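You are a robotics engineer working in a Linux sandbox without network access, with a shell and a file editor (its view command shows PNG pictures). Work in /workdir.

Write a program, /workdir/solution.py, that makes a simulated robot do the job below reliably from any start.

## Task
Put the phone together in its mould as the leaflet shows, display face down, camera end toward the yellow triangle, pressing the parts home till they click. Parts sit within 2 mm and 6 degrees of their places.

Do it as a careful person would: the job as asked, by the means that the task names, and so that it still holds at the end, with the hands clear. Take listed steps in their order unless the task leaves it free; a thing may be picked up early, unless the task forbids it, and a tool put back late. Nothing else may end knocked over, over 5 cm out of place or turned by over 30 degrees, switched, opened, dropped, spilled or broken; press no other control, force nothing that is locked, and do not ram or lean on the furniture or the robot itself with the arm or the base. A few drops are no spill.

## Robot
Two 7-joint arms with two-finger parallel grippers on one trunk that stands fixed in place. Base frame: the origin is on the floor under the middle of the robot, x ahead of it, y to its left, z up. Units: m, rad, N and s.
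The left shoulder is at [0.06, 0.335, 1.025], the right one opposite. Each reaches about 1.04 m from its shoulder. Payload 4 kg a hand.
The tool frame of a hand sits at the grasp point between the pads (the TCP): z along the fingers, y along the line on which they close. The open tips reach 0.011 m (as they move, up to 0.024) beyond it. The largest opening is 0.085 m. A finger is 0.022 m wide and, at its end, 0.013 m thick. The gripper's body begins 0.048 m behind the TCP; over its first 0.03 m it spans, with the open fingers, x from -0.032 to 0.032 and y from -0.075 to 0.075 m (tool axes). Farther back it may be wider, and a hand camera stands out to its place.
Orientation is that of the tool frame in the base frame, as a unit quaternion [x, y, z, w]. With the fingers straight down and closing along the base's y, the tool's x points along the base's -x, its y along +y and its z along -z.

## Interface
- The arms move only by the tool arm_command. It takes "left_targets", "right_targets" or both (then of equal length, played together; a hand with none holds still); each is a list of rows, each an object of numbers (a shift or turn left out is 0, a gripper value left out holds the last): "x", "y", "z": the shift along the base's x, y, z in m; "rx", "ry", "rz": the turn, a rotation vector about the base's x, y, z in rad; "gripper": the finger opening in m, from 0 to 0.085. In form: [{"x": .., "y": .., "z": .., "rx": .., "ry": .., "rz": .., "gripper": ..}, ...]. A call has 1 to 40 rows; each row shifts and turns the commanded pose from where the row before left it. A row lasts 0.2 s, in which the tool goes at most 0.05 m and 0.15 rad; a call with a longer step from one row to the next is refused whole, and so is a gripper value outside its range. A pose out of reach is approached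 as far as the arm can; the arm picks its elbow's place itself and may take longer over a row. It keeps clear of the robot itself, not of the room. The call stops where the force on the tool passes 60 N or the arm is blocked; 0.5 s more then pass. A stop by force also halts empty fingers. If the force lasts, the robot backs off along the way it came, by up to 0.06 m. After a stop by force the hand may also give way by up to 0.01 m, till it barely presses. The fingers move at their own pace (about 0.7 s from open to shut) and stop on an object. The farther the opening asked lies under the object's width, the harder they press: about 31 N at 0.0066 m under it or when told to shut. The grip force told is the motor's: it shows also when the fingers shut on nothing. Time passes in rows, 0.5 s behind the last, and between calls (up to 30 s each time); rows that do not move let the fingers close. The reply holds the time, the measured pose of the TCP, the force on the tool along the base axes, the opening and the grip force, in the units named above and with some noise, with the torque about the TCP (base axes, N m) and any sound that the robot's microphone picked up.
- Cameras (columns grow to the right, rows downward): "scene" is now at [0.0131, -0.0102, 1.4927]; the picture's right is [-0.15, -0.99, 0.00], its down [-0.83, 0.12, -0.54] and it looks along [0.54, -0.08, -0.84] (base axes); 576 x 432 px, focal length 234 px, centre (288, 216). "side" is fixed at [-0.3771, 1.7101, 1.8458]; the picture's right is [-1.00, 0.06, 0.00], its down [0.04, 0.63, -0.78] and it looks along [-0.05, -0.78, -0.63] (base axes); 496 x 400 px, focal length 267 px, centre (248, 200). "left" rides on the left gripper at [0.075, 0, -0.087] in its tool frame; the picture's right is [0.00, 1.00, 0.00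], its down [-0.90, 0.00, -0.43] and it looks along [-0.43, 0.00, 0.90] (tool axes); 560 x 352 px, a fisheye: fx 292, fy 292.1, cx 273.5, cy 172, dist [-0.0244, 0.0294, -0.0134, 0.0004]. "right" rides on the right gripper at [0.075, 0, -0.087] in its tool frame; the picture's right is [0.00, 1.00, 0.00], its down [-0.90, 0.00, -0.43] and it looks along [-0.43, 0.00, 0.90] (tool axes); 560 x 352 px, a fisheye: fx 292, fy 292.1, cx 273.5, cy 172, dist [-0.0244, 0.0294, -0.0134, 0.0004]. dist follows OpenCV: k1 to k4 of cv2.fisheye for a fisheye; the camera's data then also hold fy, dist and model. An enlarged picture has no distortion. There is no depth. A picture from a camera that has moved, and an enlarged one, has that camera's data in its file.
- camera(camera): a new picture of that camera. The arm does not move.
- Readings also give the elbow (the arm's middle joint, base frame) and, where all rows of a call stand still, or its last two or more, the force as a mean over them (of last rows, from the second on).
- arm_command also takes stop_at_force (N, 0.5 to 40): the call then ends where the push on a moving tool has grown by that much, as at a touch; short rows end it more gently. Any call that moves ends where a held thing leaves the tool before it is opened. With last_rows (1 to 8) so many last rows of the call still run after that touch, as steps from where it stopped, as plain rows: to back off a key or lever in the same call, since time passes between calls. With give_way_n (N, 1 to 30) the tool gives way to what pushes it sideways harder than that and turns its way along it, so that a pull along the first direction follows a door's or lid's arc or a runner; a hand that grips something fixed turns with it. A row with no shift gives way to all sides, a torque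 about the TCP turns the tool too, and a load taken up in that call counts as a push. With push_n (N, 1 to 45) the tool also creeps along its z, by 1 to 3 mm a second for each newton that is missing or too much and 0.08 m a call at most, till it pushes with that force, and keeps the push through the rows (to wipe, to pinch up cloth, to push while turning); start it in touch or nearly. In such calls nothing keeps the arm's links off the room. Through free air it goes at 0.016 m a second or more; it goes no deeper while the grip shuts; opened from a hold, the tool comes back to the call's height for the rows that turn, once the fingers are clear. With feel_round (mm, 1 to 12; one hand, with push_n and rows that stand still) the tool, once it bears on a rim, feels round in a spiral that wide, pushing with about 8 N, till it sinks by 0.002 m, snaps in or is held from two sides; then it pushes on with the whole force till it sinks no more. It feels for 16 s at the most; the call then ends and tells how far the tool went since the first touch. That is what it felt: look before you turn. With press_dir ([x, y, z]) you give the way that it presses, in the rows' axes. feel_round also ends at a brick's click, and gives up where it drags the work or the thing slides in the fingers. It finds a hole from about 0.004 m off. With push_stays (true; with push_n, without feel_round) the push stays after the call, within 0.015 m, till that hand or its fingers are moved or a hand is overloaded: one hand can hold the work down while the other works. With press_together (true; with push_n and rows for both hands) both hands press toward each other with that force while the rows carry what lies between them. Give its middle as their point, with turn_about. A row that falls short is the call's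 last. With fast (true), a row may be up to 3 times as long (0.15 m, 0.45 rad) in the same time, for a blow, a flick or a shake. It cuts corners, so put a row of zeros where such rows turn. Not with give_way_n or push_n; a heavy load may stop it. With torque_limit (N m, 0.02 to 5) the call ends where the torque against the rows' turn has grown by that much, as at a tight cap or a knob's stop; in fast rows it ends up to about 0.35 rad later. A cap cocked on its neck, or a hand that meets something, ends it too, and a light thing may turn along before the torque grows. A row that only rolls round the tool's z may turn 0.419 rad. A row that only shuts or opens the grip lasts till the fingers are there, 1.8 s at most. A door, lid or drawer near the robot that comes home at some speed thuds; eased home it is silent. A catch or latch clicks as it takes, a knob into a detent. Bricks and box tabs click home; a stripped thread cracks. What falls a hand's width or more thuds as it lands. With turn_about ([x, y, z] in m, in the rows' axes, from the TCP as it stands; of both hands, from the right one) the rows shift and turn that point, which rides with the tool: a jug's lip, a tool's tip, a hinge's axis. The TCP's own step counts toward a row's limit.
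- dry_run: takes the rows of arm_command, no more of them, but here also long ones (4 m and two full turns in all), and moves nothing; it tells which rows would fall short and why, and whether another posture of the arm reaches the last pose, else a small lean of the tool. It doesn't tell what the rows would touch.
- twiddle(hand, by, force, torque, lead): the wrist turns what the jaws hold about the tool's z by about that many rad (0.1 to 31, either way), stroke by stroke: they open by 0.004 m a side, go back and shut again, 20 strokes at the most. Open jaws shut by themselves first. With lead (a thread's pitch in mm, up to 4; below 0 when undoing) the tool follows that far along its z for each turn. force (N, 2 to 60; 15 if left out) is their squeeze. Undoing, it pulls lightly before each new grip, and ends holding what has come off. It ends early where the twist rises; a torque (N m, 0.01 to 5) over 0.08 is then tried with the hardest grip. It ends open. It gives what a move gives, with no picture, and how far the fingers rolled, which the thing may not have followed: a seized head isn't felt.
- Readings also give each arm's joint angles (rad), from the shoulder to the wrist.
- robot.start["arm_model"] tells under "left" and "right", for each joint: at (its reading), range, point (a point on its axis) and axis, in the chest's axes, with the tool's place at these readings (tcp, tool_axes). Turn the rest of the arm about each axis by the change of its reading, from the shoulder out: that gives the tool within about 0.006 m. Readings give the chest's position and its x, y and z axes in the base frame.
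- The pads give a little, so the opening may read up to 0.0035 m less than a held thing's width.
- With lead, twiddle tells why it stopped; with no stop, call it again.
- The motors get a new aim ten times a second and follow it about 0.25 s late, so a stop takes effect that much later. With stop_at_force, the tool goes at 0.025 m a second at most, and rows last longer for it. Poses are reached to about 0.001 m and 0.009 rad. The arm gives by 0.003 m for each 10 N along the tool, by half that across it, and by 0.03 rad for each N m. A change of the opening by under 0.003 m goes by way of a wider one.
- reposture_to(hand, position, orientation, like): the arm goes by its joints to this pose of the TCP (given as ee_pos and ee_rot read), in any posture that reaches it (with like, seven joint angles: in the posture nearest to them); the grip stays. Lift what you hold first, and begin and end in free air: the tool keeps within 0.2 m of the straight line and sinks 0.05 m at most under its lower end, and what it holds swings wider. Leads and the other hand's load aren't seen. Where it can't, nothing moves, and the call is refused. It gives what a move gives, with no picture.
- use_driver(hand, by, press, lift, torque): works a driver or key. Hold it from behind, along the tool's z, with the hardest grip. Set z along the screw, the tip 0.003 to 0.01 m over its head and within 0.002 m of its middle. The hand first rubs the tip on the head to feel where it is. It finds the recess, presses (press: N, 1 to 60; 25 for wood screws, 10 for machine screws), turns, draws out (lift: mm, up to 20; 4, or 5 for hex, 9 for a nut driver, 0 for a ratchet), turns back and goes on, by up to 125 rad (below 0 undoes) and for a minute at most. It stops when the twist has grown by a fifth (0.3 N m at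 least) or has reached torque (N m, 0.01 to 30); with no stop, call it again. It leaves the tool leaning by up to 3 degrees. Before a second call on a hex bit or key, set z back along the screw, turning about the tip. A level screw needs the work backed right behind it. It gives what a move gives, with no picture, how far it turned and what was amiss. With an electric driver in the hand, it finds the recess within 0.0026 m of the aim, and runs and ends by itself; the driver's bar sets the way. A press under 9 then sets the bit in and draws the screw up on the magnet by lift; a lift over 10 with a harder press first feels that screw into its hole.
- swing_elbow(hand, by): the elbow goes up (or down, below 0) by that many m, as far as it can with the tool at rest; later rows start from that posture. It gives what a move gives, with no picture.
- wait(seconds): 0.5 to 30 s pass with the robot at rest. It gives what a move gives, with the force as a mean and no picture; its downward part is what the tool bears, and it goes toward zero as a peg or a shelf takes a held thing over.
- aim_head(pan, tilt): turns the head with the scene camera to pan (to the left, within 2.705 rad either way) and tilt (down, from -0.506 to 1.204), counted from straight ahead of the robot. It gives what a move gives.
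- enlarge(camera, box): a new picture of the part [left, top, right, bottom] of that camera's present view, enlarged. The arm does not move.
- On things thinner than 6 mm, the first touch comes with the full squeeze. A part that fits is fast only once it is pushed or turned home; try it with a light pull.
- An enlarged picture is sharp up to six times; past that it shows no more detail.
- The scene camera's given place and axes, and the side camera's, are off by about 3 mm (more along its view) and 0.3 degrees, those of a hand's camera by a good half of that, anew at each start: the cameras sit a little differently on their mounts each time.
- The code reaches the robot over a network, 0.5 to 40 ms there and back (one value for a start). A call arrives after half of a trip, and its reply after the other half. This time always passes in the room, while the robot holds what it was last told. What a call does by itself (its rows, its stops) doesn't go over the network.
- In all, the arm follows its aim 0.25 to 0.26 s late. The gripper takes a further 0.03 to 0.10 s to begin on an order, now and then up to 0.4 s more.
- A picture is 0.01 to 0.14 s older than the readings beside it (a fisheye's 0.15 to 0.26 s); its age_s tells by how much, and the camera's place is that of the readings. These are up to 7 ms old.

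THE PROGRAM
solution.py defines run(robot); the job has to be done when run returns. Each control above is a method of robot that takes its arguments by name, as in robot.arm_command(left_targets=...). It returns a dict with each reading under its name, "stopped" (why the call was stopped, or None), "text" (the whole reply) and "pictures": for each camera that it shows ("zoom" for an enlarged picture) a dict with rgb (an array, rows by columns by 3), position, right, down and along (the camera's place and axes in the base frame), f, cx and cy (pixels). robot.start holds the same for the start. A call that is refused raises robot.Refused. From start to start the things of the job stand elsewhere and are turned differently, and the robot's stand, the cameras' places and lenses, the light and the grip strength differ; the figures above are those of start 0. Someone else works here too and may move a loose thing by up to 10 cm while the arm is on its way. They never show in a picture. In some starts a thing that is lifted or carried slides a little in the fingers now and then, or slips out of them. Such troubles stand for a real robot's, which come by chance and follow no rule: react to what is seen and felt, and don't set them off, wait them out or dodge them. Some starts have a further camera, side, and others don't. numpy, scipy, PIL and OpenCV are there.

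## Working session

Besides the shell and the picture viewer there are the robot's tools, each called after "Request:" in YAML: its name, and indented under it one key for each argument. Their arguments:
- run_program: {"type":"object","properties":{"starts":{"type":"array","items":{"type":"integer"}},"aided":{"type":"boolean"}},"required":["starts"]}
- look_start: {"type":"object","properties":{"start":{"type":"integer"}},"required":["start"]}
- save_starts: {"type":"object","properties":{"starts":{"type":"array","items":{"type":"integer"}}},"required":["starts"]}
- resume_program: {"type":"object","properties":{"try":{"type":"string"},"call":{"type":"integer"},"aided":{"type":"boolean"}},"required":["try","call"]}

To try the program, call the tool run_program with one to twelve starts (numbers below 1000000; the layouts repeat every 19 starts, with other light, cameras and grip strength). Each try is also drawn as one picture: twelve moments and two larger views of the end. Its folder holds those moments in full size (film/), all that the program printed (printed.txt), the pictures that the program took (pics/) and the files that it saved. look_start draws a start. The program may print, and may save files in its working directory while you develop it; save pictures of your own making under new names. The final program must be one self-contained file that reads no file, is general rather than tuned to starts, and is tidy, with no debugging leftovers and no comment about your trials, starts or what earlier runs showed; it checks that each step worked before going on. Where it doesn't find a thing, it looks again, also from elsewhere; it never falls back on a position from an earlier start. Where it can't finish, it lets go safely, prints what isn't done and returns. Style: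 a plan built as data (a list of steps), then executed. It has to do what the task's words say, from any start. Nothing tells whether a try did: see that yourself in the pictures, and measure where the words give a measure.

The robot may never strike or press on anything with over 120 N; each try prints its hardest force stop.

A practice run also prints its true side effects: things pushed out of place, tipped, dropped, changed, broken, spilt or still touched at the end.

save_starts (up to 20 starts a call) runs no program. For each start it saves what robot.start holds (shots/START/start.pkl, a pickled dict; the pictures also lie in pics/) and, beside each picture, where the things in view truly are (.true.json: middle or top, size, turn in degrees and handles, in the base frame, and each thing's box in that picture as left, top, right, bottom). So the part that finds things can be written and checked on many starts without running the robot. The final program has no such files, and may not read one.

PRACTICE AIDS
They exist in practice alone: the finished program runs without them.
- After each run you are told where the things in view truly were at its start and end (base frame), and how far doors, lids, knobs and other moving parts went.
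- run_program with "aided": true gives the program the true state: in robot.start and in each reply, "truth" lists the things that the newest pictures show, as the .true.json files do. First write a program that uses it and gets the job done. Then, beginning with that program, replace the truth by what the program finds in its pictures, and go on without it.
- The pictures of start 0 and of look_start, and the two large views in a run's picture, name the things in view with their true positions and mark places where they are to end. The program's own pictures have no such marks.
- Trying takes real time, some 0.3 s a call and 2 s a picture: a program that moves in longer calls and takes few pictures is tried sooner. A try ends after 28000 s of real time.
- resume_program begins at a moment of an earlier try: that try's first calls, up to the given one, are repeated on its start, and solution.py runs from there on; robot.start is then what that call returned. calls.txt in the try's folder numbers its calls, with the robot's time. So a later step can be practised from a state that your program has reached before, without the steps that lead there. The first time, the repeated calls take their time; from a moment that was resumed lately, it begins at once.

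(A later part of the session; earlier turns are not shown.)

```bash
cd /workdir; cat src/b_vision.py
```

```text
# ------------------------------------------------------------------ seeing

Fit = namedtuple("Fit", "pose support")
Edges = namedtuple("Edges", "points tangents contrast")
TONES = np.array([[1 / 3, 1 / 3, 1 / 3], [0.9, 0, -0.9], [-0.6, 1.2, -0.6]], np.float32)


def tones(rgb):
    """Brightness and two hues on a log scale, where a change of light only adds a constant."""
    return np.log(np.asarray(rgb, np.float32) + 25) @ TONES.T


def fill(canvas, pixels, value):
    corners = np.round(np.clip(pixels, -1e5, 1e5) * 16).astype(np.int32)
    cv2.fillConvexPoly(canvas, cv2.convexHull(corners), value, cv2.LINE_8, 4)


def paint(shape, project, size):
    """Draw a shape seen from above, layer by layer. Gives a picture of face numbers and the faces' tones."""
    faces = np.zeros(size, np.int32)
    levels = sorted({z for p in shape for z in (p.low, p.high)})
    for low, high in zip(levels, levels[1:]):
        layer = [(k, p, project(at_height(p.outline, high))) for k, p in enumerate(shape) if p.low <= low < p.high]
        for k, p, top in layer:
            fill(faces, np.vstack([project(at_height(p.outline, low)), top]), 2 * k + 1)
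        for k, p, top in layer:
            if p.high == high:
                fill(faces, top, 2 * k + 2)
    colours = [(0, 0, 0)] + [np.multiply(p.colour, shading) for p in shape for shading in (0.6, 1)]
    return faces, tones(colours)


class View:
    """An enlarged picture with the pose of its camera, and the pixels that the fingers hide."""

    def __init__(self, picture, camera, tool=None):
        self.image = tones(picture["rgb"])
        self.f, self.centre = picture["f"], np.array([picture["cx"], picture["cy"]])
        self.camera, self.tool = camera, tool
        self.hidden = np.zeros(self.image.shape[:2], np.uint8)
        self.cache = {}

    def pixels(self, seen):
        return self.f * seen[..., :2] / np.maximum(seen[..., 2:], 1) + self.centre

    def project(self, points, frame=np.eye(4)):
        return self.pixels(carry(inverse(self.camera) @ frame, points))

    def scale(self, frame):
        """Pixels to the millimetre at a frame's origin."""
        return self.f / max(carry(inverse(self.camera), frame[:3, 3])[2], 1)

    def hide(self, points, frame):
        fill(self.hidden, self.project(points, frame), 1)

    def read(self, layer, pixels, blend=cv2.INTER_LINEAR, outside=0):
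        grid = pixels.reshape(len(pixels), -1, 2).astype(np.float32)
        values = cv2.remap(layer, grid, None, blend, borderMode=cv2.BORDER_CONSTANT, borderValue=(outside,) * 4)
        return values.reshape(pixels.shape[:-1] + layer.shape[2:])

    def shows(self, pixels):
        return self.read(self.hidden, pixels, cv2.INTER_NEAREST, outside=1) == 0

    def steps(self, pixels, normals, contrast, blur):
        """How strong an edge of the expected direction and contrast is at these pixels (last axis: edge)."""
        blur = round(max(float(blur), 1.0), 1)
        if blur not in self.cache:
            soft = cv2.GaussianBlur(self.image, (0, 0), blur) * (blur * 2.5 / 8)
            self.cache[blur] = [cv2.Sobel(soft, cv2.CV_32F, *order) for order in ((1, 0), (0, 1))]
        du, dv = (self.read(layer, pixels) for layer in self.cache[blur])
        nu, nv = normals[:, :1].astype(np.float32), normals[:, 1:].astype(np.float32)
        across, along = du * nu + dv * nv, dv * nu - du * nv
        signed = np.einsum("...k,...k->...", across, contrast.astype(np.float32))
        strength = np.where(contrast.any(1), signed, 0.6 * np.linalg.norm(across, axis=-1))
        return strength - 0.4 * np.linalg.norm(along, axis=-1)


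def edge_pixels(view, edges, seen):
    """Where edges fall in a picture when their shape stands at `seen` in the camera's frame, and their normals."""
    pixels = view.pixels(carry(seen, edges.points))
    run = view.pixels(carry(seen, edges.points + 0.1 * edges.tangents)) - pixels
    run /= np.maximum(np.linalg.norm(run, axis=1, keepdims=True), 1e-9)
    return pixels, run[:, ::-1] * (-1, 1)


def visible_edges(view, shape, frame, around=()):
    """Sample the edges of a shape that the view should show. `around` hides some and backs others."""
    spacing = np.clip(radius_of(shape) / 30, 0.45, 1.6)
    scene = list(shape) + list(around)
    faces, colours = paint(scene, lambda points: view.project(points, frame), view.hidden.shape)
    samples = []
    for k, prism in enumerate(shape):
        sides = np.roll(prism.outline, -1, 0) - prism.outline
        lengths = np.hypot(*sides.T)
        ends, count = np.cumsum(lengths), max(int(lengths.sum() / spacing), 8) * prism.sharp
        for run in (np.arange(count) + 0.5) * ends[-1] / max(count, 1):
            n = np.searchsorted(ends, run)
            point = prism.outline[n] + sides[n] * (1 + (run - ends[n]) / lengths[n])
            samples += [(*point, z, *sides[n] / lengths[n], 0, k, z == prism.high) for z in (prism.low, prism.high)]
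    samples = np.array(samples)
    edges, owner, top = Edges(samples[:, :3], samples[:, 3:6], None), samples[:, 6], samples[:, 7] > 0
    pixels, normals = edge_pixels(view, edges, inverse(view.camera) @ frame)
    inner, outer = (view.read(faces.astype(np.float32), pixels + side * normals, cv2.INTER_NEAREST).astype(int)
                    for side in (-2, 2))
    owned = np.where(top, inner == 2 * owner + 2, (inner == 2 * owner + 1) | (inner == 2 * owner + 2))
    eye = carry(inverse(frame), view.camera[:3, 3]) - edges.points
    facing = np.cross(eye, edges.tangents)[:, 2] > 0
    step = colours[outer] - colours[inner]
    size = np.linalg.norm(step, axis=1)
    known = np.array([False] + [p.colour != MIRROR for p in scene for _ in range(2)])
    known = known[inner] & known[outer]
    keep = (owned & (top | facing) & ((outer == 0) | (size > 0.25) | (top & ~known)) & (outer != inner)
            & view.shows(pixels - 4 * normals) & view.shows(pixels + 4 * normals))
    contrast = step / np.maximum(size, 1e-6)[:, None] * known[:, None]
    return Edges(edges.points[keep], edges.tangents[keep], contrast[keep])


def shaken(frame, vector, radius):
    """Move a frame in its own axes; turns are given as the travel at that radius."""
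    return frame @ rigid(vector[:3], np.divide(vector[3:], radius))


def sweep(views, shape, frame, spans, around=(), grain=0.4):
    """Try all poses within `spans` (three shifts, three turns) of a frame for the one whose edges show best."""
    edges = [visible_edges(view, shape, frame, around) for view in views]
    thinning = 1 + sum(len(e.points) for e in edges) // 240
    seeing = [(view, Edges(*(column[::thinning] for column in e))) for view, e in zip(views, edges) if len(e.points) >= 12]
    radius = radius_of(shape)
    levers = np.append(np.minimum(1.5 * bounds(shape)[-1, 1::-1] / radius, 1), 1)
    grids = [np.linspace(-span, span, 1 + 2 * int(np.ceil(span / step - 0.01)))
             for span, step in zip(spans, grain * np.append((1, 1, 1), 1.75 / levers))]
    shifts = np.array(list(itertools.product(*grids[:3])))
    best, toll = (-np.inf, frame), 1.2 / grain / max(sum(len(sample.points) for _, sample in seeing), 12)
    for turn in itertools.product(*grids[3:]):
        scores = -toll * (np.linalg.norm(shifts, axis=1) + np.linalg.norm(turn * levers))
        for view, sample in seeing:
            start = inverse(view.camera) @ frame
            seen = shaken(start, (0, 0, 0, *turn), radius)
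            pixels = view.pixels(carry(seen, sample.points) + (shifts @ start[:3, :3].T)[:, None])
            steps = view.steps(pixels, edge_pixels(view, sample, seen)[1], sample.contrast, 0.75 * grain * view.scale(frame))
            scores = scores + np.tanh(steps / 0.3).clip(-0.3).mean(1) / len(seeing)
        if scores.max() > best[0]:
            best = (scores.max(), shaken(frame, (*shifts[scores.argmax()], *turn), radius))
    return best[1]


def match_edges(view, edges, seen, reach):
    """For each edge sample, the pixel of the best edge within reach, its normal and how far to trust it."""
    scale = view.f / seen[2, 3]
    pixels, normals = edge_pixels(view, edges, seen)
    span = max(reach * scale, 2.0)
    ladder = np.linspace(-span, span, 21)
    steps = view.steps(pixels + ladder[:, None, None] * normals, normals, edges.contrast, 0.12 * scale)
    middle = steps[1:-1]
    peaks = np.where((middle >= steps[:-2]) & (middle > steps[2:]), middle, 0)
    rung = (np.tanh(peaks / 0.6) * (1 - 0.5 * (ladder[1:-1, None] / span) ** 2)).argmax(0)
    column = np.arange(len(pixels))
    before, peak, after = (steps[rung + k, column] for k in range(3))
    fraction = np.clip(0.5 * (before - after) / np.minimum(before - 2 * peak + after, -1e-6), -0.5, 0.5)
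    offset = ladder[rung + 1] + fraction * (ladder[1] - ladder[0])
    trust = np.clip((peaks[rung, column] - 0.04) / 0.2, 0, 1) * np.where(edges.contrast.any(1), 1, 0.6)
    return pixels + offset[:, None] * normals, normals / scale, trust


def align(views, edges, seen_at, slack, reaches=(1.0, 0.7, 0.5, 0.4)):
    """Find the numbers for which seen_at(numbers), a shape's pose in each camera, lays its edges on the pictures'.

    `slack` is how far each number is expected to lie from zero. Gives them and the share of edges that agree.
    """
    numbers, slack = np.zeros(len(slack)), np.maximum(slack, 1e-4)
    if sum(len(e.points) for e in edges) < 12:
        return numbers, 0.0
    pairs = [k for k, e in enumerate(edges) if len(e.points)]
    for reach in reaches:
        seen = seen_at(numbers)
        matches = [match_edges(views[k], edges[k], seen[k], reach) for k in pairs]
        trust = np.concatenate([match[2] for match in matches])

        def misses(values):
            frames = seen_at(values)
            return np.concatenate([((views[k].pixels(carry(frames[k], edges[k].points)) - found) * normals).sum(1)
                                   for k, (found, normals, _) in zip(pairs, matches)])

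        now = misses(numbers)
        slopes = np.column_stack([(misses(numbers + nudge) - now) / 1e-3 for nudge in 1e-3 * np.eye(len(numbers))])
        change = np.zeros(len(numbers))
        for _ in range(5):
            weights = trust / (1 + ((now + slopes @ change) / (0.35 * reach)) ** 2) / 0.35 ** 2
            change = np.linalg.solve(slopes.T * weights @ slopes + np.diag(slack ** -2.0),
                                     -slopes.T @ (weights * now) - numbers / slack ** 2)
        numbers = numbers + change
    agree = (np.abs(misses(numbers)) < 0.3) & (trust > 0.15)
    return numbers, agree.mean()


def refine(views, shape, frame, slack, around=()):
    """Fit a shape's pose to one view or more, starting within a millimetre of it."""
    radius = radius_of(shape)
    edges = [visible_edges(view, shape, frame, around) for view in views]
    to_cameras = [inverse(view.camera) for view in views]
    numbers, support = align(views, edges, lambda v: [c @ shaken(frame, v, radius) for c in to_cameras], slack)
    return Fit(shaken(frame, numbers, radius), support)


def candidates(view, shape, centre, span, yaws, ground=MAT, count=1):
    """Search a level square round `centre` for a shape on a plain ground. Gives (score, pose), best first."""
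    radius, top = radius_of(shape), height_of(shape)
    pitch = max(np.sqrt(radius) / 4.5, 1 / view.scale(pose(*centre)))
    rim = int(round(np.clip(radius / 3, 3, 6) / pitch))
    half = int(np.ceil((radius + top) / pitch)) + rim + 1
    ticks = np.arange(-int(span / pitch) - half, int(span / pitch) + half + 1) * pitch
    plane = np.stack(np.broadcast_arrays(ticks[None] + centre[0], ticks[:, None] + centre[1], centre[2] + top), -1)
    pixels = view.project(plane)
    soft = cv2.GaussianBlur(view.image, (0, 0), 0.5 * pitch * view.scale(pose(*centre)))
    emphasis = np.float32((0.4, 0.3, 2) if shape[0].colour == TEAL else (0.7, 1, 1))    # the teal back is glossy
    shown = view.shows(pixels)
    image = np.where(shown[..., None], view.read(soft, pixels), tones(ground)) * emphasis
    power = (image ** 2).sum(-1)
    sight = np.add(centre, (0, 0, top)) - view.camera[:3, 3]
    best = np.full((len(ticks) - 2 * half,) * 2, -np.inf)
    best_yaw = np.zeros(best.shape)
    for yaw in yaws:
        def project(points):
            turned = carry(pose(yaw=yaw), points)
            return (turned[:, :2] + (top - turned[:, 2:]) * sight[:2] / sight[2]) * (2 / pitch) + 2 * half + 0.5

        faces, colours = paint(shape, project, (4 * half + 2,) * 2)
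        colours[0] = tones(ground)
        template = cv2.GaussianBlur(cv2.resize(colours[faces], None, fx=0.5, fy=0.5, interpolation=cv2.INTER_AREA),
                                    (0, 0), 0.6) * emphasis
        mask = cv2.dilate((faces[::2, ::2] > 0).astype(np.float32), cv2.getStructuringElement(cv2.MORPH_ELLIPSE, (2 * rim + 1,) * 2))
        mask /= mask.sum()
        template -= np.tensordot(mask, template, 2)
        variance = (mask * (template ** 2).sum(-1)).sum()
        means = [cv2.matchTemplate(np.ascontiguousarray(image[..., k]), mask, cv2.TM_CCORR) for k in range(3)]
        spread = cv2.matchTemplate(power, mask, cv2.TM_CCORR) - sum(mean ** 2 for mean in means)
        score = 2 * cv2.matchTemplate(image, template * mask[..., None], cv2.TM_CCORR) / (variance + spread.clip(0))
        best_yaw[score > best] = yaw
        best = np.maximum(best, score)
    found = []
    for _ in range(count):
        row, column = np.unravel_index(best.argmax(), best.shape)
        found.append((float(best[row, column]), pose(*plane[row + half, column + half, :2], centre[2], best_yaw[row, column])))
        cv2.circle(best, (int(column), int(row)), int(radius / pitch), -np.inf, -1)
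    return found


def yaw_range(shape, middle, span):
    step = min(2.2 / radius_of(shape), np.radians(12))
    return middle + np.linspace(-span, span, 1 + 2 * int(np.ceil(span / step)))
```

```bash
cd /workdir; cat src/c_arm.py
```

```text
# ------------------------------------------------------------------ the hands

DOWNWARD = np.array([[0, -1, 0, 0], [-1, 0, 0, 0], [0, 0, -1, 0], [0, 0, 0, 1.0]])
MOUNT = pose(75, 0, -87.3) @ rigid(turn=(0, -0.4447, 0)) @ pose(yaw=np.pi / 2)
POSTURE = np.array([0.3, 0.56, -0.8, 1.48, 0.4, 1.3, 2.5])
PARKING = np.array([410, 410, 980])
PAD_WIDTH, PAD_DEPTH = 22, 8
LEANS = sorted(np.arange(-50, 51) / 100, key=abs)


class Trouble(Exception):
    """A step did not work and may be tried again."""


def tip_reach(opening):
    """How far the fingertips stand beyond the tool's origin."""
    return np.sqrt(56.2 ** 2 - (opening / 2 - 6) ** 2) - 31.8


def upright(frame, opening):
    """The tool's pose for which the fingertips, closing along a frame's x, stand on its origin."""
    return frame @ pose(z=tip_reach(opening)) @ DOWNWARD


def raised(frame, height):
    return pose(z=height) @ frame


def camera_pose(picture):
    frame = pose(*np.multiply(picture["position"], 1000))
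    frame[:3, :3] = Rotation.from_matrix(np.column_stack([picture[k] for k in ("right", "down", "along")])).as_matrix()
    return frame


def as_row(shift=(0, 0, 0), turn=(0, 0, 0), opening=None):
    row = dict(zip(("x", "y", "z", "rx", "ry", "rz"), map(float, (*np.divide(shift, 1000), *turn))))
    return row if opening is None else {**row, "gripper": float(np.clip(opening, 0, 85)) / 1000}


class Hand:
    """One arm with its gripper and camera."""

    def __init__(self, robot, name):
        self.robot, self.name, self.side = robot, name, 1 if name == "left" else -1
        self.readings, self.lens = robot.start, robot.start["pictures"][name]
        self.mount, self.clicks, self.pops = MOUNT, 0, 0
        model = robot.start["arm_model"][name]
        shoulder, elbow, wrist, tcp = np.array(model["point"][1::2] + [model["tcp"]]) * 1000
        self.shoulder = shoulder + np.multiply(robot.start["chest position"], 1000)
        self.span = np.linalg.norm(elbow - shoulder) + np.linalg.norm(wrist - elbow) - 6
        self.wrist = (0, 0, -np.linalg.norm(tcp - wrist))

    def reading(self, key):
        return np.array(self.readings[f"{self.name}_{key}"], float)

    @property
    def tool(self):
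        frame = pose(*self.reading("ee_pos") * 1000)
        frame[:3, :3] = Rotation.from_quat(self.reading("ee_rot")).as_matrix()
        return frame

    @property
    def opening(self):
        return float(self.reading("grip_width")) * 1000

    @property
    def push(self):
        return self.reading("ft_force")[2]

    @property
    def rubs(self):
        return np.hypot(*self.reading("ft_force")[:2]) > 3.5

    @property
    def tips(self):
        return carry(self.tool, (0, 0, tip_reach(self.opening)))

    def heading(self, tool):
        """A tool's turn about the vertical, counted within the range of this wrist."""
        middle = self.side * np.radians(95)
        return middle + wrap(np.arctan2(-tool[0, 1], tool[1, 1]) - middle)

    def reaches(self, tool):
        return np.linalg.norm(carry(tool, self.wrist) - self.shoulder) < self.span

    def reachable(self, tool, pivot):
        """Lean a pose about a point till the arm reaches it."""
        axis = np.cross((0, 0, 1), pivot - self.shoulder)
        for lean in LEANS:
            leaning = rigid(pivot, lean * axis / np.linalg.norm(axis)) @ pose(*-pivot) @ tool
            if self.reaches(leaning):
                return leaning
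        raise Trouble("the arm does not reach there")

    def is_at(self, target):
        shift, turn = self.miss(target)
        return np.linalg.norm(shift) < 12 and np.linalg.norm(turn) < 0.1

    def note(self, readings):
        """Keep a reply and count the catches heard taking or letting go."""
        self.readings = readings
        heard = " ".join(line for line in readings["text"].splitlines() if line.startswith("heard"))
        self.clicks += heard.count("snap") + heard.count("click")
        self.pops += heard.count("pop")

    def send(self, rows, **options):
        """Play rows. Gives whether they ran to their end."""
        try:
            self.note(self.robot.arm_command(**{self.name + "_targets": rows}, **options))
        except self.robot.Refused as refusal:
            raise Trouble(f"a move was refused: {refusal}") from refusal
        stopped = self.readings["stopped"]
        if stopped and "left the tool" in stopped:
            raise Trouble("it slipped out of the fingers")
        return not stopped

    def rest(self):
        self.note(self.robot.wait(seconds=0.5))

    def grip(self, opening):
        self.send([as_row(opening=opening)])

    def rows_to(self, target, stride, opening=None):
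        tool = self.tool
        shift, swing = target[:3, 3] - tool[:3, 3], self.heading(target) - self.heading(tool)
        lean = turn_of(target @ inverse(pose(yaw=swing) @ tool))
        count = int(min(40, np.ceil(max(np.linalg.norm(shift) / stride, (abs(swing) + np.linalg.norm(lean)) / 0.14, 1))))
        return [as_row(shift / count, carry(pose(yaw=swing * (k + 0.5) / count - swing), lean / count) + (0, 0, swing / count),
                       opening) for k in range(count)]

    def move(self, target, opening=None, stride=45):
        if abs(self.heading(target) - self.heading(self.tool)) > 4:
            self.move(self.tool @ pose(yaw=np.sign(self.heading(self.tool) - self.heading(target)) * 2))
        if not self.send(self.rows_to(target, stride, opening)):
            raise Trouble("the arm was stopped on its way")

    def feel(self, target, stride, force=4):
        """Move slowly till the target or a touch. Gives whether it got there."""
        return self.send(self.rows_to(target, stride), stop_at_force=force)

    def travel(self, target, level, opening=None, stride=45):
        """Rise till the tips are at `level`, cross over and come down on the target."""
        if self.tips[2] < level - 3:
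            self.move(raised(self.tool, level - self.tips[2]), stride=10)
        short = max(level - carry(target, (0, 0, tip_reach(0)))[2], 0)
        self.move(raised(target, short), opening, stride)
        if not self.is_at(raised(target, short)):
            self.unwind()
            self.move(raised(target, short + 80), opening, stride)
            self.move(raised(target, short), opening, 10)
        if not self.is_at(raised(target, short)):
            raise Trouble("the arm does not reach there")
        if short > 3:
            self.feel(target, 4)

    def aim(self, point, heading, lean, distance, level):
        """Go where the camera looks at a point, leaning that far from the vertical."""
        camera = pose(*point, heading) @ DOWNWARD @ rigid(turn=(0, -lean, 0)) @ pose(z=-distance, yaw=np.pi / 2)
        self.travel(self.reachable(camera @ inverse(MOUNT), point), level, 85)

    def miss(self, target):
        """The shift and the turn that would bring the fingertips to a target."""
        point = (0, 0, tip_reach(self.opening))
        return carry(target, point) - carry(self.tool, point), turn_of(target @ inverse(self.tool))

    def settle(self, target, within, twist):
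        """The arm ignores tiny steps, so hop and come down anew till it lands on the target.

        Gives how far above the target something held it up, or 0.
        """
        clicks = self.clicks
        for attempt in range(30):
            shift, turn = self.miss(target)
            ease, gain, blocked = 1 + attempt / 20, max(1 / (attempt + 1.3), 0.25), self.push > 2.5
            lined_up = np.abs(shift[:2]).max() < within * ease and abs(turn[2]) < twist * ease
            if self.clicks > clicks or self.rubs or lined_up and (blocked or abs(shift[2]) < 0.35 * ease):
                break
            rock = 0.012 * self.tool[:3, 0]
            self.send([as_row((*gain * shift[:2], 1.6 + (0.4 if blocked else gain * shift[2])), gain * turn + rock),
                       as_row((0, 0, -1.6), -rock), as_row()])
        return max(-shift[2], 0) * blocked

    def bear(self, force, depth, step):
        """Push straight down, holding the line, till that force or that depth. A click spares the rest of the force."""
        line, clicks = self.tool, self.clicks
        while self.push < (force if self.clicks == clicks else 3.5) and self.miss(line)[0][2] < depth:
            shift, turn = self.miss(line)
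            self.send([as_row((*0.6 * shift[:2], -step), 0.3 * turn), as_row(), as_row()])

    def drag(self, shift):
        """Go sideways without a hop, by that shift at least."""
        start, length = self.tips, np.linalg.norm(shift)
        for _ in range(int(length) + 3):
            left = length - (self.tips - start) @ shift / length
            if left > 0.15:
                self.send([as_row(shift / length * np.clip(left, 0.7, 1.5)), as_row(), as_row()])

    def look(self, points):
        """An enlarged picture that takes in these points."""
        self.rest()
        tool = self.tool
        seen = carry(inverse(tool @ self.mount), points)
        off = np.hypot(seen[:, 0], seen[:, 1])[:, None] + 1e-9
        pixels = self.lens["f"] * np.arctan2(off, seen[:, 2:]) * seen[:, :2] / off + (self.lens["cx"], self.lens["cy"])
        size = np.array(self.lens["rgb"].shape[1::-1])
        half = int(np.clip(np.ptp(pixels, axis=0).max() / 2 + 4, 47, size.min() / 2 - 1))
        middle = np.clip((pixels.min(0) + pixels.max(0)) / 2, half, size - half).astype(int)
        reply = self.robot.enlarge(camera=self.name, box=[int(v) for v in (*(middle - half), *(middle + half))])
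        view = View(reply["pictures"]["zoom"], tool @ self.mount, tool)
        for sign, (half_width, near, far, back) in itertools.product((-1, 1), ((11, 0, 8, 0), (12, 0, 18, 8), (20, 14, 60, 16))):
            view.hide(list(itertools.product((-half_width, half_width), sign * (self.opening / 2 + np.array([near, far])),
                                             tip_reach(self.opening) - np.array([back, back + 42]))), tool)
        return view

    def park(self):
        """Rise and go aside, out of the other hand's way."""
        self.move(raised(self.tool, np.clip(PARKING[2] - self.tips[2], 0, 80)), stride=10)
        self.move(upright(pose(*PARKING * (1, self.side, 1), 0.6 * self.side - np.pi / 2), 0))

    def unwind(self):
        """Park in the posture from which the arm can follow the hand all over its side of the bench."""
        self.park()
        like = POSTURE * (self.side, 1, 1, 1, 1, 1, 1)
        like[6] -= self.side * self.heading(self.tool)
        with suppress(self.robot.Refused):
            self.note(self.robot.reposture_to(hand=self.name, position=self.reading("ee_pos").tolist(),
                                              orientation=self.reading("ee_rot").tolist(), like=like.tolist()))
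```

```bash
cd /workdir; sed -n 1,380p src/d_job.py
```

```text
# ------------------------------------------------------------------ the plan

# A grip or a press names a place on the part (x, y) and whether the fingers close along its x or its y.
# A grip adds the height of the fingertips over the part's underside and the width between the pads;
# one that leans holds the part by the pads' lowest corners.
Grip = namedtuple("Grip", "along x y tip width lean", defaults=[0])
Press = namedtuple("Press", "along x y lean", defaults=[0])
Way = namedtuple("Way", "worth bite grip tool")
Guess = namedtuple("Guess", "score step hand view pose ground")


class Step(namedtuple("Step", "part host seat symmetry grip catch force press roll spin", defaults=[0, 0])):
    """One part of the leaflet. One that clicks rests on its catch, that much over its seat, till it is pressed.

    Roll and spin tell how a part that has fallen lies.
    """

    @property
    def shape(self):
        turn = rigid(turn=(self.roll, 0, 0)) @ pose(yaw=self.spin)
        return tumbled(SHAPES[self.part], turn) if self.roll else SHAPES[self.part]

    def tumbles(self):
        """The part on its back and on those sides that can bear it, each with the grip that turns it over."""
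        for roll, quarter in [(np.pi, 0)] + [(np.pi / 2, k) for k in range(4 // (self.symmetry or 4))]:
            lying = self._replace(roll=roll, spin=quarter * np.pi / 2, symmetry=self.symmetry if roll == np.pi else 1)
            half_width, half_length, height = bounds(lying.shape)[-1]
            if half_length > 0.108 * height:
                yield lying._replace(grip=Grip("x", 0, 0, max(height / 2 - 6, 0), 2 * half_width, LEAN))


PLAN = [
    Step("display", "mould", (0, 0, 0), 1, Grip("x", 0, 0, -2, 60), 0, 6, Press("x", 0, 0)),
    Step("middle frame", "display", (0, 0, 2.5), 1, Grip("x", 0, 0, -2, 60), 1.2, 14, Press("x", 0, -7)),
    Step("selfie camera", "middle frame", (14.5, 56, 3.5), 4, Grip("x", 0, 0, 0.2, 10), 0, 7, Press("x", 0, 0)),
    Step("earpiece", "middle frame", (0, 56, 3.5), 2, Grip("y", -3, 0, 0.6, 10), 0, 7, Press("y", -3, 0)),
    Step("main board", "middle frame", (0, 36.75, 3.5), 1, Grip("x", 0, -1, -2.4, 54), 1.2, 9, Press("y", 2, 0)),
    Step("wide camera", "main board", (-4.9, 38.9, 4.8), 4, Grip("x", 0, 0, -0.3, 9.8), 1.2, 7, Press("y", 0, 0)),
    Step("main camera", "main board", (-18.8, 38.9, 4.6), 4, Grip("y", -3.2, 0, 0.2, 12.8), 1.2, 7, Press("y", -3, 0)),
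    Step("board cover", "main board", (15.1, 40.2, 5.8), 1, Grip("y", 0.5, 0, -1.2, 16.4), 1.2, 7, Press("y", 0.5, 0)),
    Step("vibration motor", "middle frame", (22.3, -44, 3.5), 0, Grip("x", 0, 0, 0.4, 9.2), 0, 7, Press("x", 0, 0)),
    Step("charging board", "middle frame", (7.2, -50.1, 3.9), 1, Grip("x", 0, -10.5, 0.6, 8.8), 1.2, 9, Press("x", 0, -5)),
    Step("loudspeaker", "middle frame", (-12.2, -50.1, 3.9), 1, Grip("y", 0, 0, 1, 21.4), 1.2, 9, Press("y", 0, 0)),
    Step("port cover", "charging board", (7.2, -54.4, 4.8), 2, Grip("y", 1.5, 0, 0.5, 13), 1.2, 9, Press("x", 0, 0)),
    Step("battery", "middle frame", (0, -7.4, 3.9), 1, Grip("x", 0, 0, 0.8, 44), 1.2, 10, Press("x", -5, 0)),
    Step("link cable", "middle frame", (9.85, -7.5, 5.8), 1, Grip("x", 0, 0, -0.8, 11), 1.2, 9, Press("x", 0, 0)),
    Step("back", "middle frame", (0, 0, 3.5), 1, Grip("x", 0, 0, 2, 60), 1.2, 25, Press("x", 0, 0)),
    Step("lens cover", "back", (-12.35, 38.9, 10.4), 1, Grip("y", 0, 0, -1.2, 18), 1.2, 9, Press("y", 0, 0)),
]
SEATS = {"mould": (0, 0, 0), **{step.part: step.seat for step in PLAN}}

BENCH = 758      # rough height of the mould's bed, to aim the first looks
STAND = -5       # the parts' stands, over the bed
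MAT_TOP = -13
TABLE = slab(2000, 2000, -18, WOOD)
LEVELS = (STAND, MAT_TOP, height_of(TABLE))
GROUNDS = (MAT, WOOD, METAL, FLOOR, TEAL)
TRIES = 10       # for each part
ROUNDS = 5       # of pressing and centring in each try
CLEAR = 24       # the fingertips cross the bench this high over the bed
SQUEEZE = 4      # the fingers are sent this far inside a part's width
BITE = 1.95      # the pads ride over an edge that reaches less far up them
LEAN = 0.72      # of a grip with the pads' corners
GIVE = 0.02      # how far the pads sink into what they touch, for each newton


# ------------------------------------------------------------------ the work


def better(plain, other, margin):
    """The plainer of two fits, unless the other is clearly better."""
    return other if other.support > plain.support + margin else plain


def locate(view, shape, guess, span, turn, ground=MAT):
    """Find a level shape near a guess in one view. Gives how well its colours match, and the fit of its edges."""
    score, frame = candidates(view, shape, guess[:3, 3], span, yaw_range(shape, yaw_of(guess), turn), ground)[0]
    frame = sweep([view], shape, frame, (1.6, 1.6, 0, 0, 0, 1.4))
    return score, refine([view], shape, frame, (2, 2, 0, 0, 0, 2))


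def merit(located):
    score, fit = located[:2]
    return score + fit.support


def likeliest(lyings, overviews, span, yaw, turn, grounds, count):
    """The places in the overviews that look most like a part that lies in one of these ways."""
    found = [Guess(score, lying, hand, view, frame, ground)
             for lying, (hand, point, view), ground in itertools.product(lyings, overviews, grounds)
             for yaws in [yaw_range(lying.shape, yaw, min(turn, np.pi / (lying.symmetry or 100)))]
             for score, frame in candidates(view, lying.shape, point, span, yaws, ground, count)]
    places = []
    for guess in sorted(found, key=lambda guess: -guess.score):
        if guess.score > 0.3 and all(np.linalg.norm((guess.pose - other.pose)[:2, 3]) > 12 for other in places):
            places.append(guess)
    return places[:count]


def check_identity(step, view, frame, ground, own_merit):
    """Make sure that a view shows no other part better, nor this part lying another way."""
    own, = (other for other in PLAN if other.part == step.part)
    rivals = [(other, 0.2 * (bool(other.roll) - bool(step.roll))) for other in (own, *own.tumbles())
              if (other.roll, other.spin) != (step.roll, step.spin)]
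    if own_merit < 1.4 or step.roll:
        rivals += [(other, 0.3 * (not step.roll)) for other in PLAN
                   if other is not own and 0.6 < radius_of(other.shape) / radius_of(step.shape) < 1.7]
    for other, margin in rivals:
        if merit(locate(view, other.shape, frame, 6, np.pi, ground)) > max(own_merit + margin, 1.35):
            raise Trouble(f"what was seen is the {other.part}" + " fallen over" * bool(other.roll))


def triangulate(views, frames, shape):
    """Lift or lower the poses that two views found on one level till they meet. Gives the pose and the gap left."""
    tops = [carry(frame, (0, 0, height_of(shape) / 2)) for frame in frames]
    slopes = [(top - view.camera[:3, 3]) / (top - view.camera[:3, 3])[2] for top, view in zip(tops, views)]
    apart = slopes[0] - slopes[1]
    lift = (tops[1] - tops[0])[:2] @ apart[:2] / (apart @ apart)
    return pose(*slopes[1] * lift) @ frames[1], np.linalg.norm((tops[1] - tops[0] - lift * apart)[:2])


def headroom(things, tool, width, opening):
    """How far a tool has to rise for its fingers, at any gap from width to opening, to clear these things."""
    side = PAD_WIDTH / 2 + 0.3
    profile = ([(-side, up) for up in (36, 22, 12, 5)] + [(x, 0) for x in np.linspace(-side, side, 5)]
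               + [(side, up) for up in (5, 12, 22, 36)])
    faces = [carry(tool, [(x, sign * y, tip_reach(width) - back - up)
                          for x, up in strip for y in (width / 2 - 0.4, opening / 2 + depth)])
             for sign in (-1, 1) for depth, back in ((PAD_DEPTH, 0), (14, 6)) for strip in zip(profile, profile[1:])]
    return max(highest(things, face) + 0.5 - face[:, 2].min() for face in faces)


def bite_of(flanks, tool, grip):
    """How far up the pads a part reaches, on the side where it reaches less."""
    x, y, z = carry(inverse(tool), flanks).T
    between = abs(x) < PAD_WIDTH / 2 - (0.1 if grip.lean else 2)
    return min(np.max(tip_reach(grip.width) - z, where=between & (abs(y - sign * grip.width / 2) < 1.6), initial=0)
               for sign in (-1, 1))


def other_grips(flanks):
    """Grips all along the sides of a part, given by points on its edges."""
    for along, across, lengthwise in (("x", 0, 1), ("y", 1, 0)):
        half = np.abs(flanks[:, lengthwise]).max() + 2
        for offset in np.linspace(-half, half, 1 + 2 * int(half / 3)):
            between = flanks[np.abs(flanks[:, lengthwise] - offset) < 9]
            low, high = between[:, across].min(), between[:, across].max()
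            for lean in (0, LEAN, -LEAN) if abs(offset) < half - 4 else (0,):
                if high - low < 78:
                    place = np.roll(((low + high) / 2, offset), across)
                    yield Grip(along, *place, between[:, 2].min() - 2, high - low, lean)


def route(start, goal, stops, toll):
    """The stops on the cheapest way between two points, where toll(points) is the price of a millimetre there."""
    nodes = np.vstack([start, goal, *stops])
    legs = nodes[None] - nodes[:, None]
    price = sum(toll(nodes[:, None] + share * legs) for share in np.linspace(0.02, 0.98, 25)) / 25
    before = shortest_path(price * np.linalg.norm(legs, axis=-1) + 20, indices=0, return_predecessors=True)[1]
    way = [before[1]]
    while way[0]:
        way.insert(0, before[way[0]])
    return nodes[way[1:]]


class Work:
    """What is known of the bench, and the things that the hands do on it."""

    def __init__(self, robot):
        self.robot = robot
        self.hands = [Hand(robot, "left"), Hand(robot, "right")]
        self.hand = self.hands[0]
        self.moulds, self.homes, self.mats, self.grains = {}, {}, [], {}
        self.built, self.play = ["mould"], {"mould": np.eye(4)}
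        self.last_seen, self.lying, self.held, self.failed = None, None, None, []

    @property
    def mould(self):
        return self.moulds[self.hand.name]

    @property
    def level(self):
        return self.mould[2, 3] + CLEAR

    def use(self, hand):
        if hand is not self.hand:
            self.hand.park()
            self.hand = hand

    def scene(self, origin=(0, 0, 0), without=None):
        """The mould with what is built so far, counted from a place in it."""
        return [p for name in self.built if name != without
                for p in moved(SHAPES[name], pose(*np.subtract(SEATS[name], origin)))]

    def waiting(self, step):
        """The other parts that still lie on their stands, with their poses in the mould's frame."""
        return {name: home for name, home in self.homes.items() if name != step.part and name not in self.built}

    def clutter(self, step):
        """All that stands on the bench but this part, in the mould's frame."""
        return (TABLE + self.mats + self.scene()
                + [p for name, home in self.homes.items() for p in moved(stand_of(SHAPES[name]), home)]
                + [p for name, home in self.waiting(step).items() for p in moved(SHAPES[name], home)])

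    def home_of(self, step):
        """Where a part is set down: on its stand or, if it has fallen over, where its mat has most room."""
        if not step.roll:
            return self.mould @ self.homes[step.part]
        mat = np.float32(max(self.mats, key=lambda p: -self.hand.side * p.outline[0, 0]).outline)
        things = [np.float32(p.outline) for p in self.clutter(step) if p.high > MAT_TOP]
        half = bounds(step.shape)[-1, 1]

        def room(spot):
            wrist = carry(self.mould, (spot[0], spot[1] - 260, 100))
            cramped = np.linalg.norm(wrist - self.hand.shoulder) < 310
            far = not self.hand.reaches(upright(self.mould @ pose(*spot, 40), 0))
            ends = [(spot[0], spot[1] + along) for along in (-half, 0, half)]
            inside = min(cv2.pointPolygonTest(mat, end, True) for end in ends)
            beside = -max(cv2.pointPolygonTest(thing, end, True) for thing in things for end in ends)
            return min(inside, beside) - 100 * (cramped or far)

        spots = itertools.product(*(np.arange(low, high, 8.0) for low, high in zip(mat.min(0), mat.max(0))))
        return self.mould @ pose(*max(spots, key=room), MAT_TOP)

    def seat_of(self, step):
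        """Where a part belongs, given how the part that takes it lies."""
        return self.mould @ self.play[step.host] @ pose(*step.seat)

    def fingers_at(self, place, z, opening, frame, *later):
        """The tool's pose at a place on a part, leaning as far as it must to reach the part there and later."""
        turn = self.hand.side * np.pi / 2 * (place.along == "y")
        corner = pose(y=np.sign(place.lean) * PAD_WIDTH / 2)
        for lean in [place.lean] if place.lean else LEANS:
            grasp = upright(pose(place.x, place.y, z, turn) @ rigid(turn=(lean, 0, 0)) @ corner, opening)
            if all(self.hand.reaches(where @ grasp) for where in (frame, *later)):
                return frame @ grasp
        raise Trouble("the arm does not reach there")

    def beside(self, tool, frame, side):
        """A second viewpoint on a part: on that side of the first, unless the other is easier to reach."""
        sides = [tool @ pose(-45, 55 * sign, -20) for sign in (side, -side)]
        if not self.hand.reaches(sides[0]):
            sides.sort(key=lambda other: np.linalg.norm(other[:3, 3] - self.hand.shoulder))
        return self.hand.reachable(sides[0], frame[:3, 3])

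    # finding the mould

    def prepare(self):
        for hand in self.hands:
            hand.unwind()
        for guess in self.mould_guesses():
            try:
                overviews = []
                for hand in self.hands:
                    self.use(hand)
                    guess = self.moulds[hand.name] = self.measure_mould(guess)
                    overviews += self.survey_board()
                return self.map_parts(overviews)
            except Trouble as trouble:
                print("mould:", trouble)
        raise Trouble("the mould was not found")

    def mould_guesses(self):
        shape = SHAPES["mould"]
        for pan in (0, 0.4, -0.4):
            self.robot.aim_head(pan=pan, tilt=0.94)
            rows, columns = self.robot.start["pictures"]["scene"]["rgb"].shape[:2]
            box = [int(size * share) for share in (0.34, 0.66) for size in (columns, rows)]
            picture = self.robot.enlarge(camera="scene", box=box)["pictures"]["zoom"]
            view = View(picture, camera_pose(picture))
            middle = view.camera[:3, 3] + view.camera[:3, 2] * (BENCH - view.camera[2, 3]) / view.camera[2, 2]
            for _, guess in candidates(view, shape, middle, 260, yaw_range(shape, -np.pi / 2, 0.7), WOOD, 2):
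                yield guess

    def measure_mould(self, guess):
        """Touch the bed for its height, then fit the mould and the camera's seat on the hand to several views."""
        hand, shape, views, fits = self.hand, SHAPES["mould"], [], []
        for heading, lean, y, distance in ((0, 0.45, 0, 215), (0, 0.8, 10, 215), (0, 0.55, 50, 150), (1, 0.55, 50, 150), (1, 0.75, -30, 215),
                                           (1, 0.3, 0, 260), (1.6, 0.55, 0, 180)):
            hand.aim(carry(guess, (0, y, 0)), yaw_of(guess) + heading * hand.side * np.pi / 2, lean, distance, guess[2, 3] + 30)
            views.append(hand.look(carry(guess, outline(-40, 40, -75, 95) @ np.eye(2, 3))))
            if not fits:
                guess = self.touch_bed(locate(views[0], shape, guess, 30, 0.12, WOOD)[1])
            fits.append(locate(views[-1], shape, guess, 15, 0.06, WOOD)[1])
            guess = fits[0].pose
        corners, mount = bounds(shape) * 0.6, MOUNT

        def apply(numbers):
            return shaken(mount, numbers[:6], 150), shaken(guess, (*numbers[6:8], 0, 0, 0, numbers[8]), 70)

        def seen_at(numbers):
            seat, mould = apply(numbers)
            return [inverse(view.tool @ seat) @ mould for view in views]

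        def misses(numbers):
            return np.concatenate([(view.pixels(carry(seen, corners)) - view.project(corners, fit.pose)).ravel() * fit.support
                                   for view, fit, seen in zip(views, fits, seen_at(numbers))] + [numbers[:6]])

        mount, guess = apply(least_squares(misses, np.zeros(9), loss="soft_l1", f_scale=2).x)
        for reaches in ((2, 1.5, 1), (1, 0.7, 0.5, 0.4)):
            for view in views:
                view.camera = view.tool @ mount
            numbers, support = align(views, [visible_edges(view, shape, guess) for view in views], seen_at,
                                     (1.5, 1.5, 1.5, 0.6, 0.6, 0.6, 5, 5, 5), reaches)
            mount, guess = apply(numbers)
        if support < 0.55:
            raise Trouble("its edges do not fit the pictures")
        hand.mount = mount
        return guess

    def touch_bed(self, fit):
        if fit.support < 0.35:
            raise Trouble("it is not where it seemed to be")
        hand = self.hand
        hand.travel(upright(raised(fit.pose, 20), 0), fit.pose[2, 3] + 30, 0)
        if hand.feel(upright(raised(fit.pose, -12), 0), 1, 3):
            raise Trouble("its bed was not felt")
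        heights = []
        for force in (4, 6, 8):
            hand.bear(force, 3, 1.1)
            hand.rest()
            heights.append(hand.tips[2] + GIVE * hand.push)
        return raised(fit.pose, np.mean(heights) - fit.pose[2, 3])

    # finding a part

    def survey(self, points, turn=0):
        """Overviews of the bench round these points."""
        overviews = []
        for point in points:
            self.hand.aim(point, yaw_of(self.mould) + turn * self.hand.side, 0.45, 270, self.level + 40)
            overviews.append((self.hand, point, self.hand.look(point + outline(-105, 105, -105, 105) @ np.eye(2, 3))))
        return overviews

    def beside_mould(self, *places):
        """Points on the hand's own side of the mould."""
        return [carry(self.mould, (-out * self.hand.side, y, STAND)) for out, y in places]

    def survey_board(self):
        return self.survey(self.beside_mould((145, -45), (145, 85)))

    def map_parts(self, overviews):
        """Note where each part waits, and from that where the mats lie."""
        for step in PLAN:
            found = [(*locate(guess.view, step.shape, guess.pose, 4, 0.1), guess.hand)
                     for guess in likeliest([step], overviews, 110, yaw_of(self.mould), 0.25, [MAT], 2)]
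            for _, fit, hand in sorted(found, key=merit):
                self.homes[step.part] = inverse(self.moulds[hand.name]) @ fit.pose
        for hand in self.hands:
            homes = {name: home for name, home in self.homes.items() if home[0, 3] * hand.side < 0}
            self.mats += mat_of(homes) if homes else []

    def guesses(self, step):
        """Where and how a part may lie: first as it was, then ever farther away."""
        yaw, tumbles = yaw_of(self.mould), list(step.tumbles())
        if self.last_seen is None and step.part in self.homes:
            hand = self.hands[int(self.homes[step.part][0, 3] > 0)]
            yield Guess(1, step, hand, None, self.moulds[hand.name] @ self.homes[step.part], MAT)
        for turn in (0, 1.3) if self.last_seen is not None else ():
            near = self.survey([np.append(self.last_seen[:2, 3], self.mould[2, 3] + STAND)], turn)
            yield from likeliest([self.lying], near, 45, yaw_of(self.last_seen), 0.5, GROUNDS, 2)
            yield from likeliest([step], near, 110, yaw, np.pi, GROUNDS, 2)
            yield from likeliest(tumbles, near, 70, yaw, np.pi, GROUNDS, 2)
        for hand in sorted(self.hands, key=lambda other: other is not self.hand):
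            self.use(hand)
            around = self.survey_board() + self.survey(self.beside_mould((0, 0), (60, 150), (60, -120), (270, 20)))
            yield from likeliest([step], around, 110, yaw, np.pi, GROUNDS, 3)
            yield from likeliest(tumbles, around, 110, yaw, np.pi, GROUNDS[:2], 2)

    def sight(self, step, guess, ground):
        """Look at a part from the side and from just above it. Gives the views and the level pose that they agree on."""
        hand, shape, grip = self.hand, step.shape, step.grip._replace(lean=0)
        views, frames, opening = [], [], grip.width + 12
        level = max(self.level, guess[2, 3] + 26)
        turns = (0, np.pi) if step.symmetry == 1 and self.last_seen is not None else (0,)
        for aside in (True, False):
            above = self.fingers_at(grip, level - guess[2, 3], opening, guess)
            inward = 1 if carry(inverse(above), self.mould[:3, 3])[1] > 0 else -1
            hand.travel(self.beside(above, guess, inward) if aside else above, level, opening)
            views.append(hand.look(carry(guess, bounds(shape, 14))))
```

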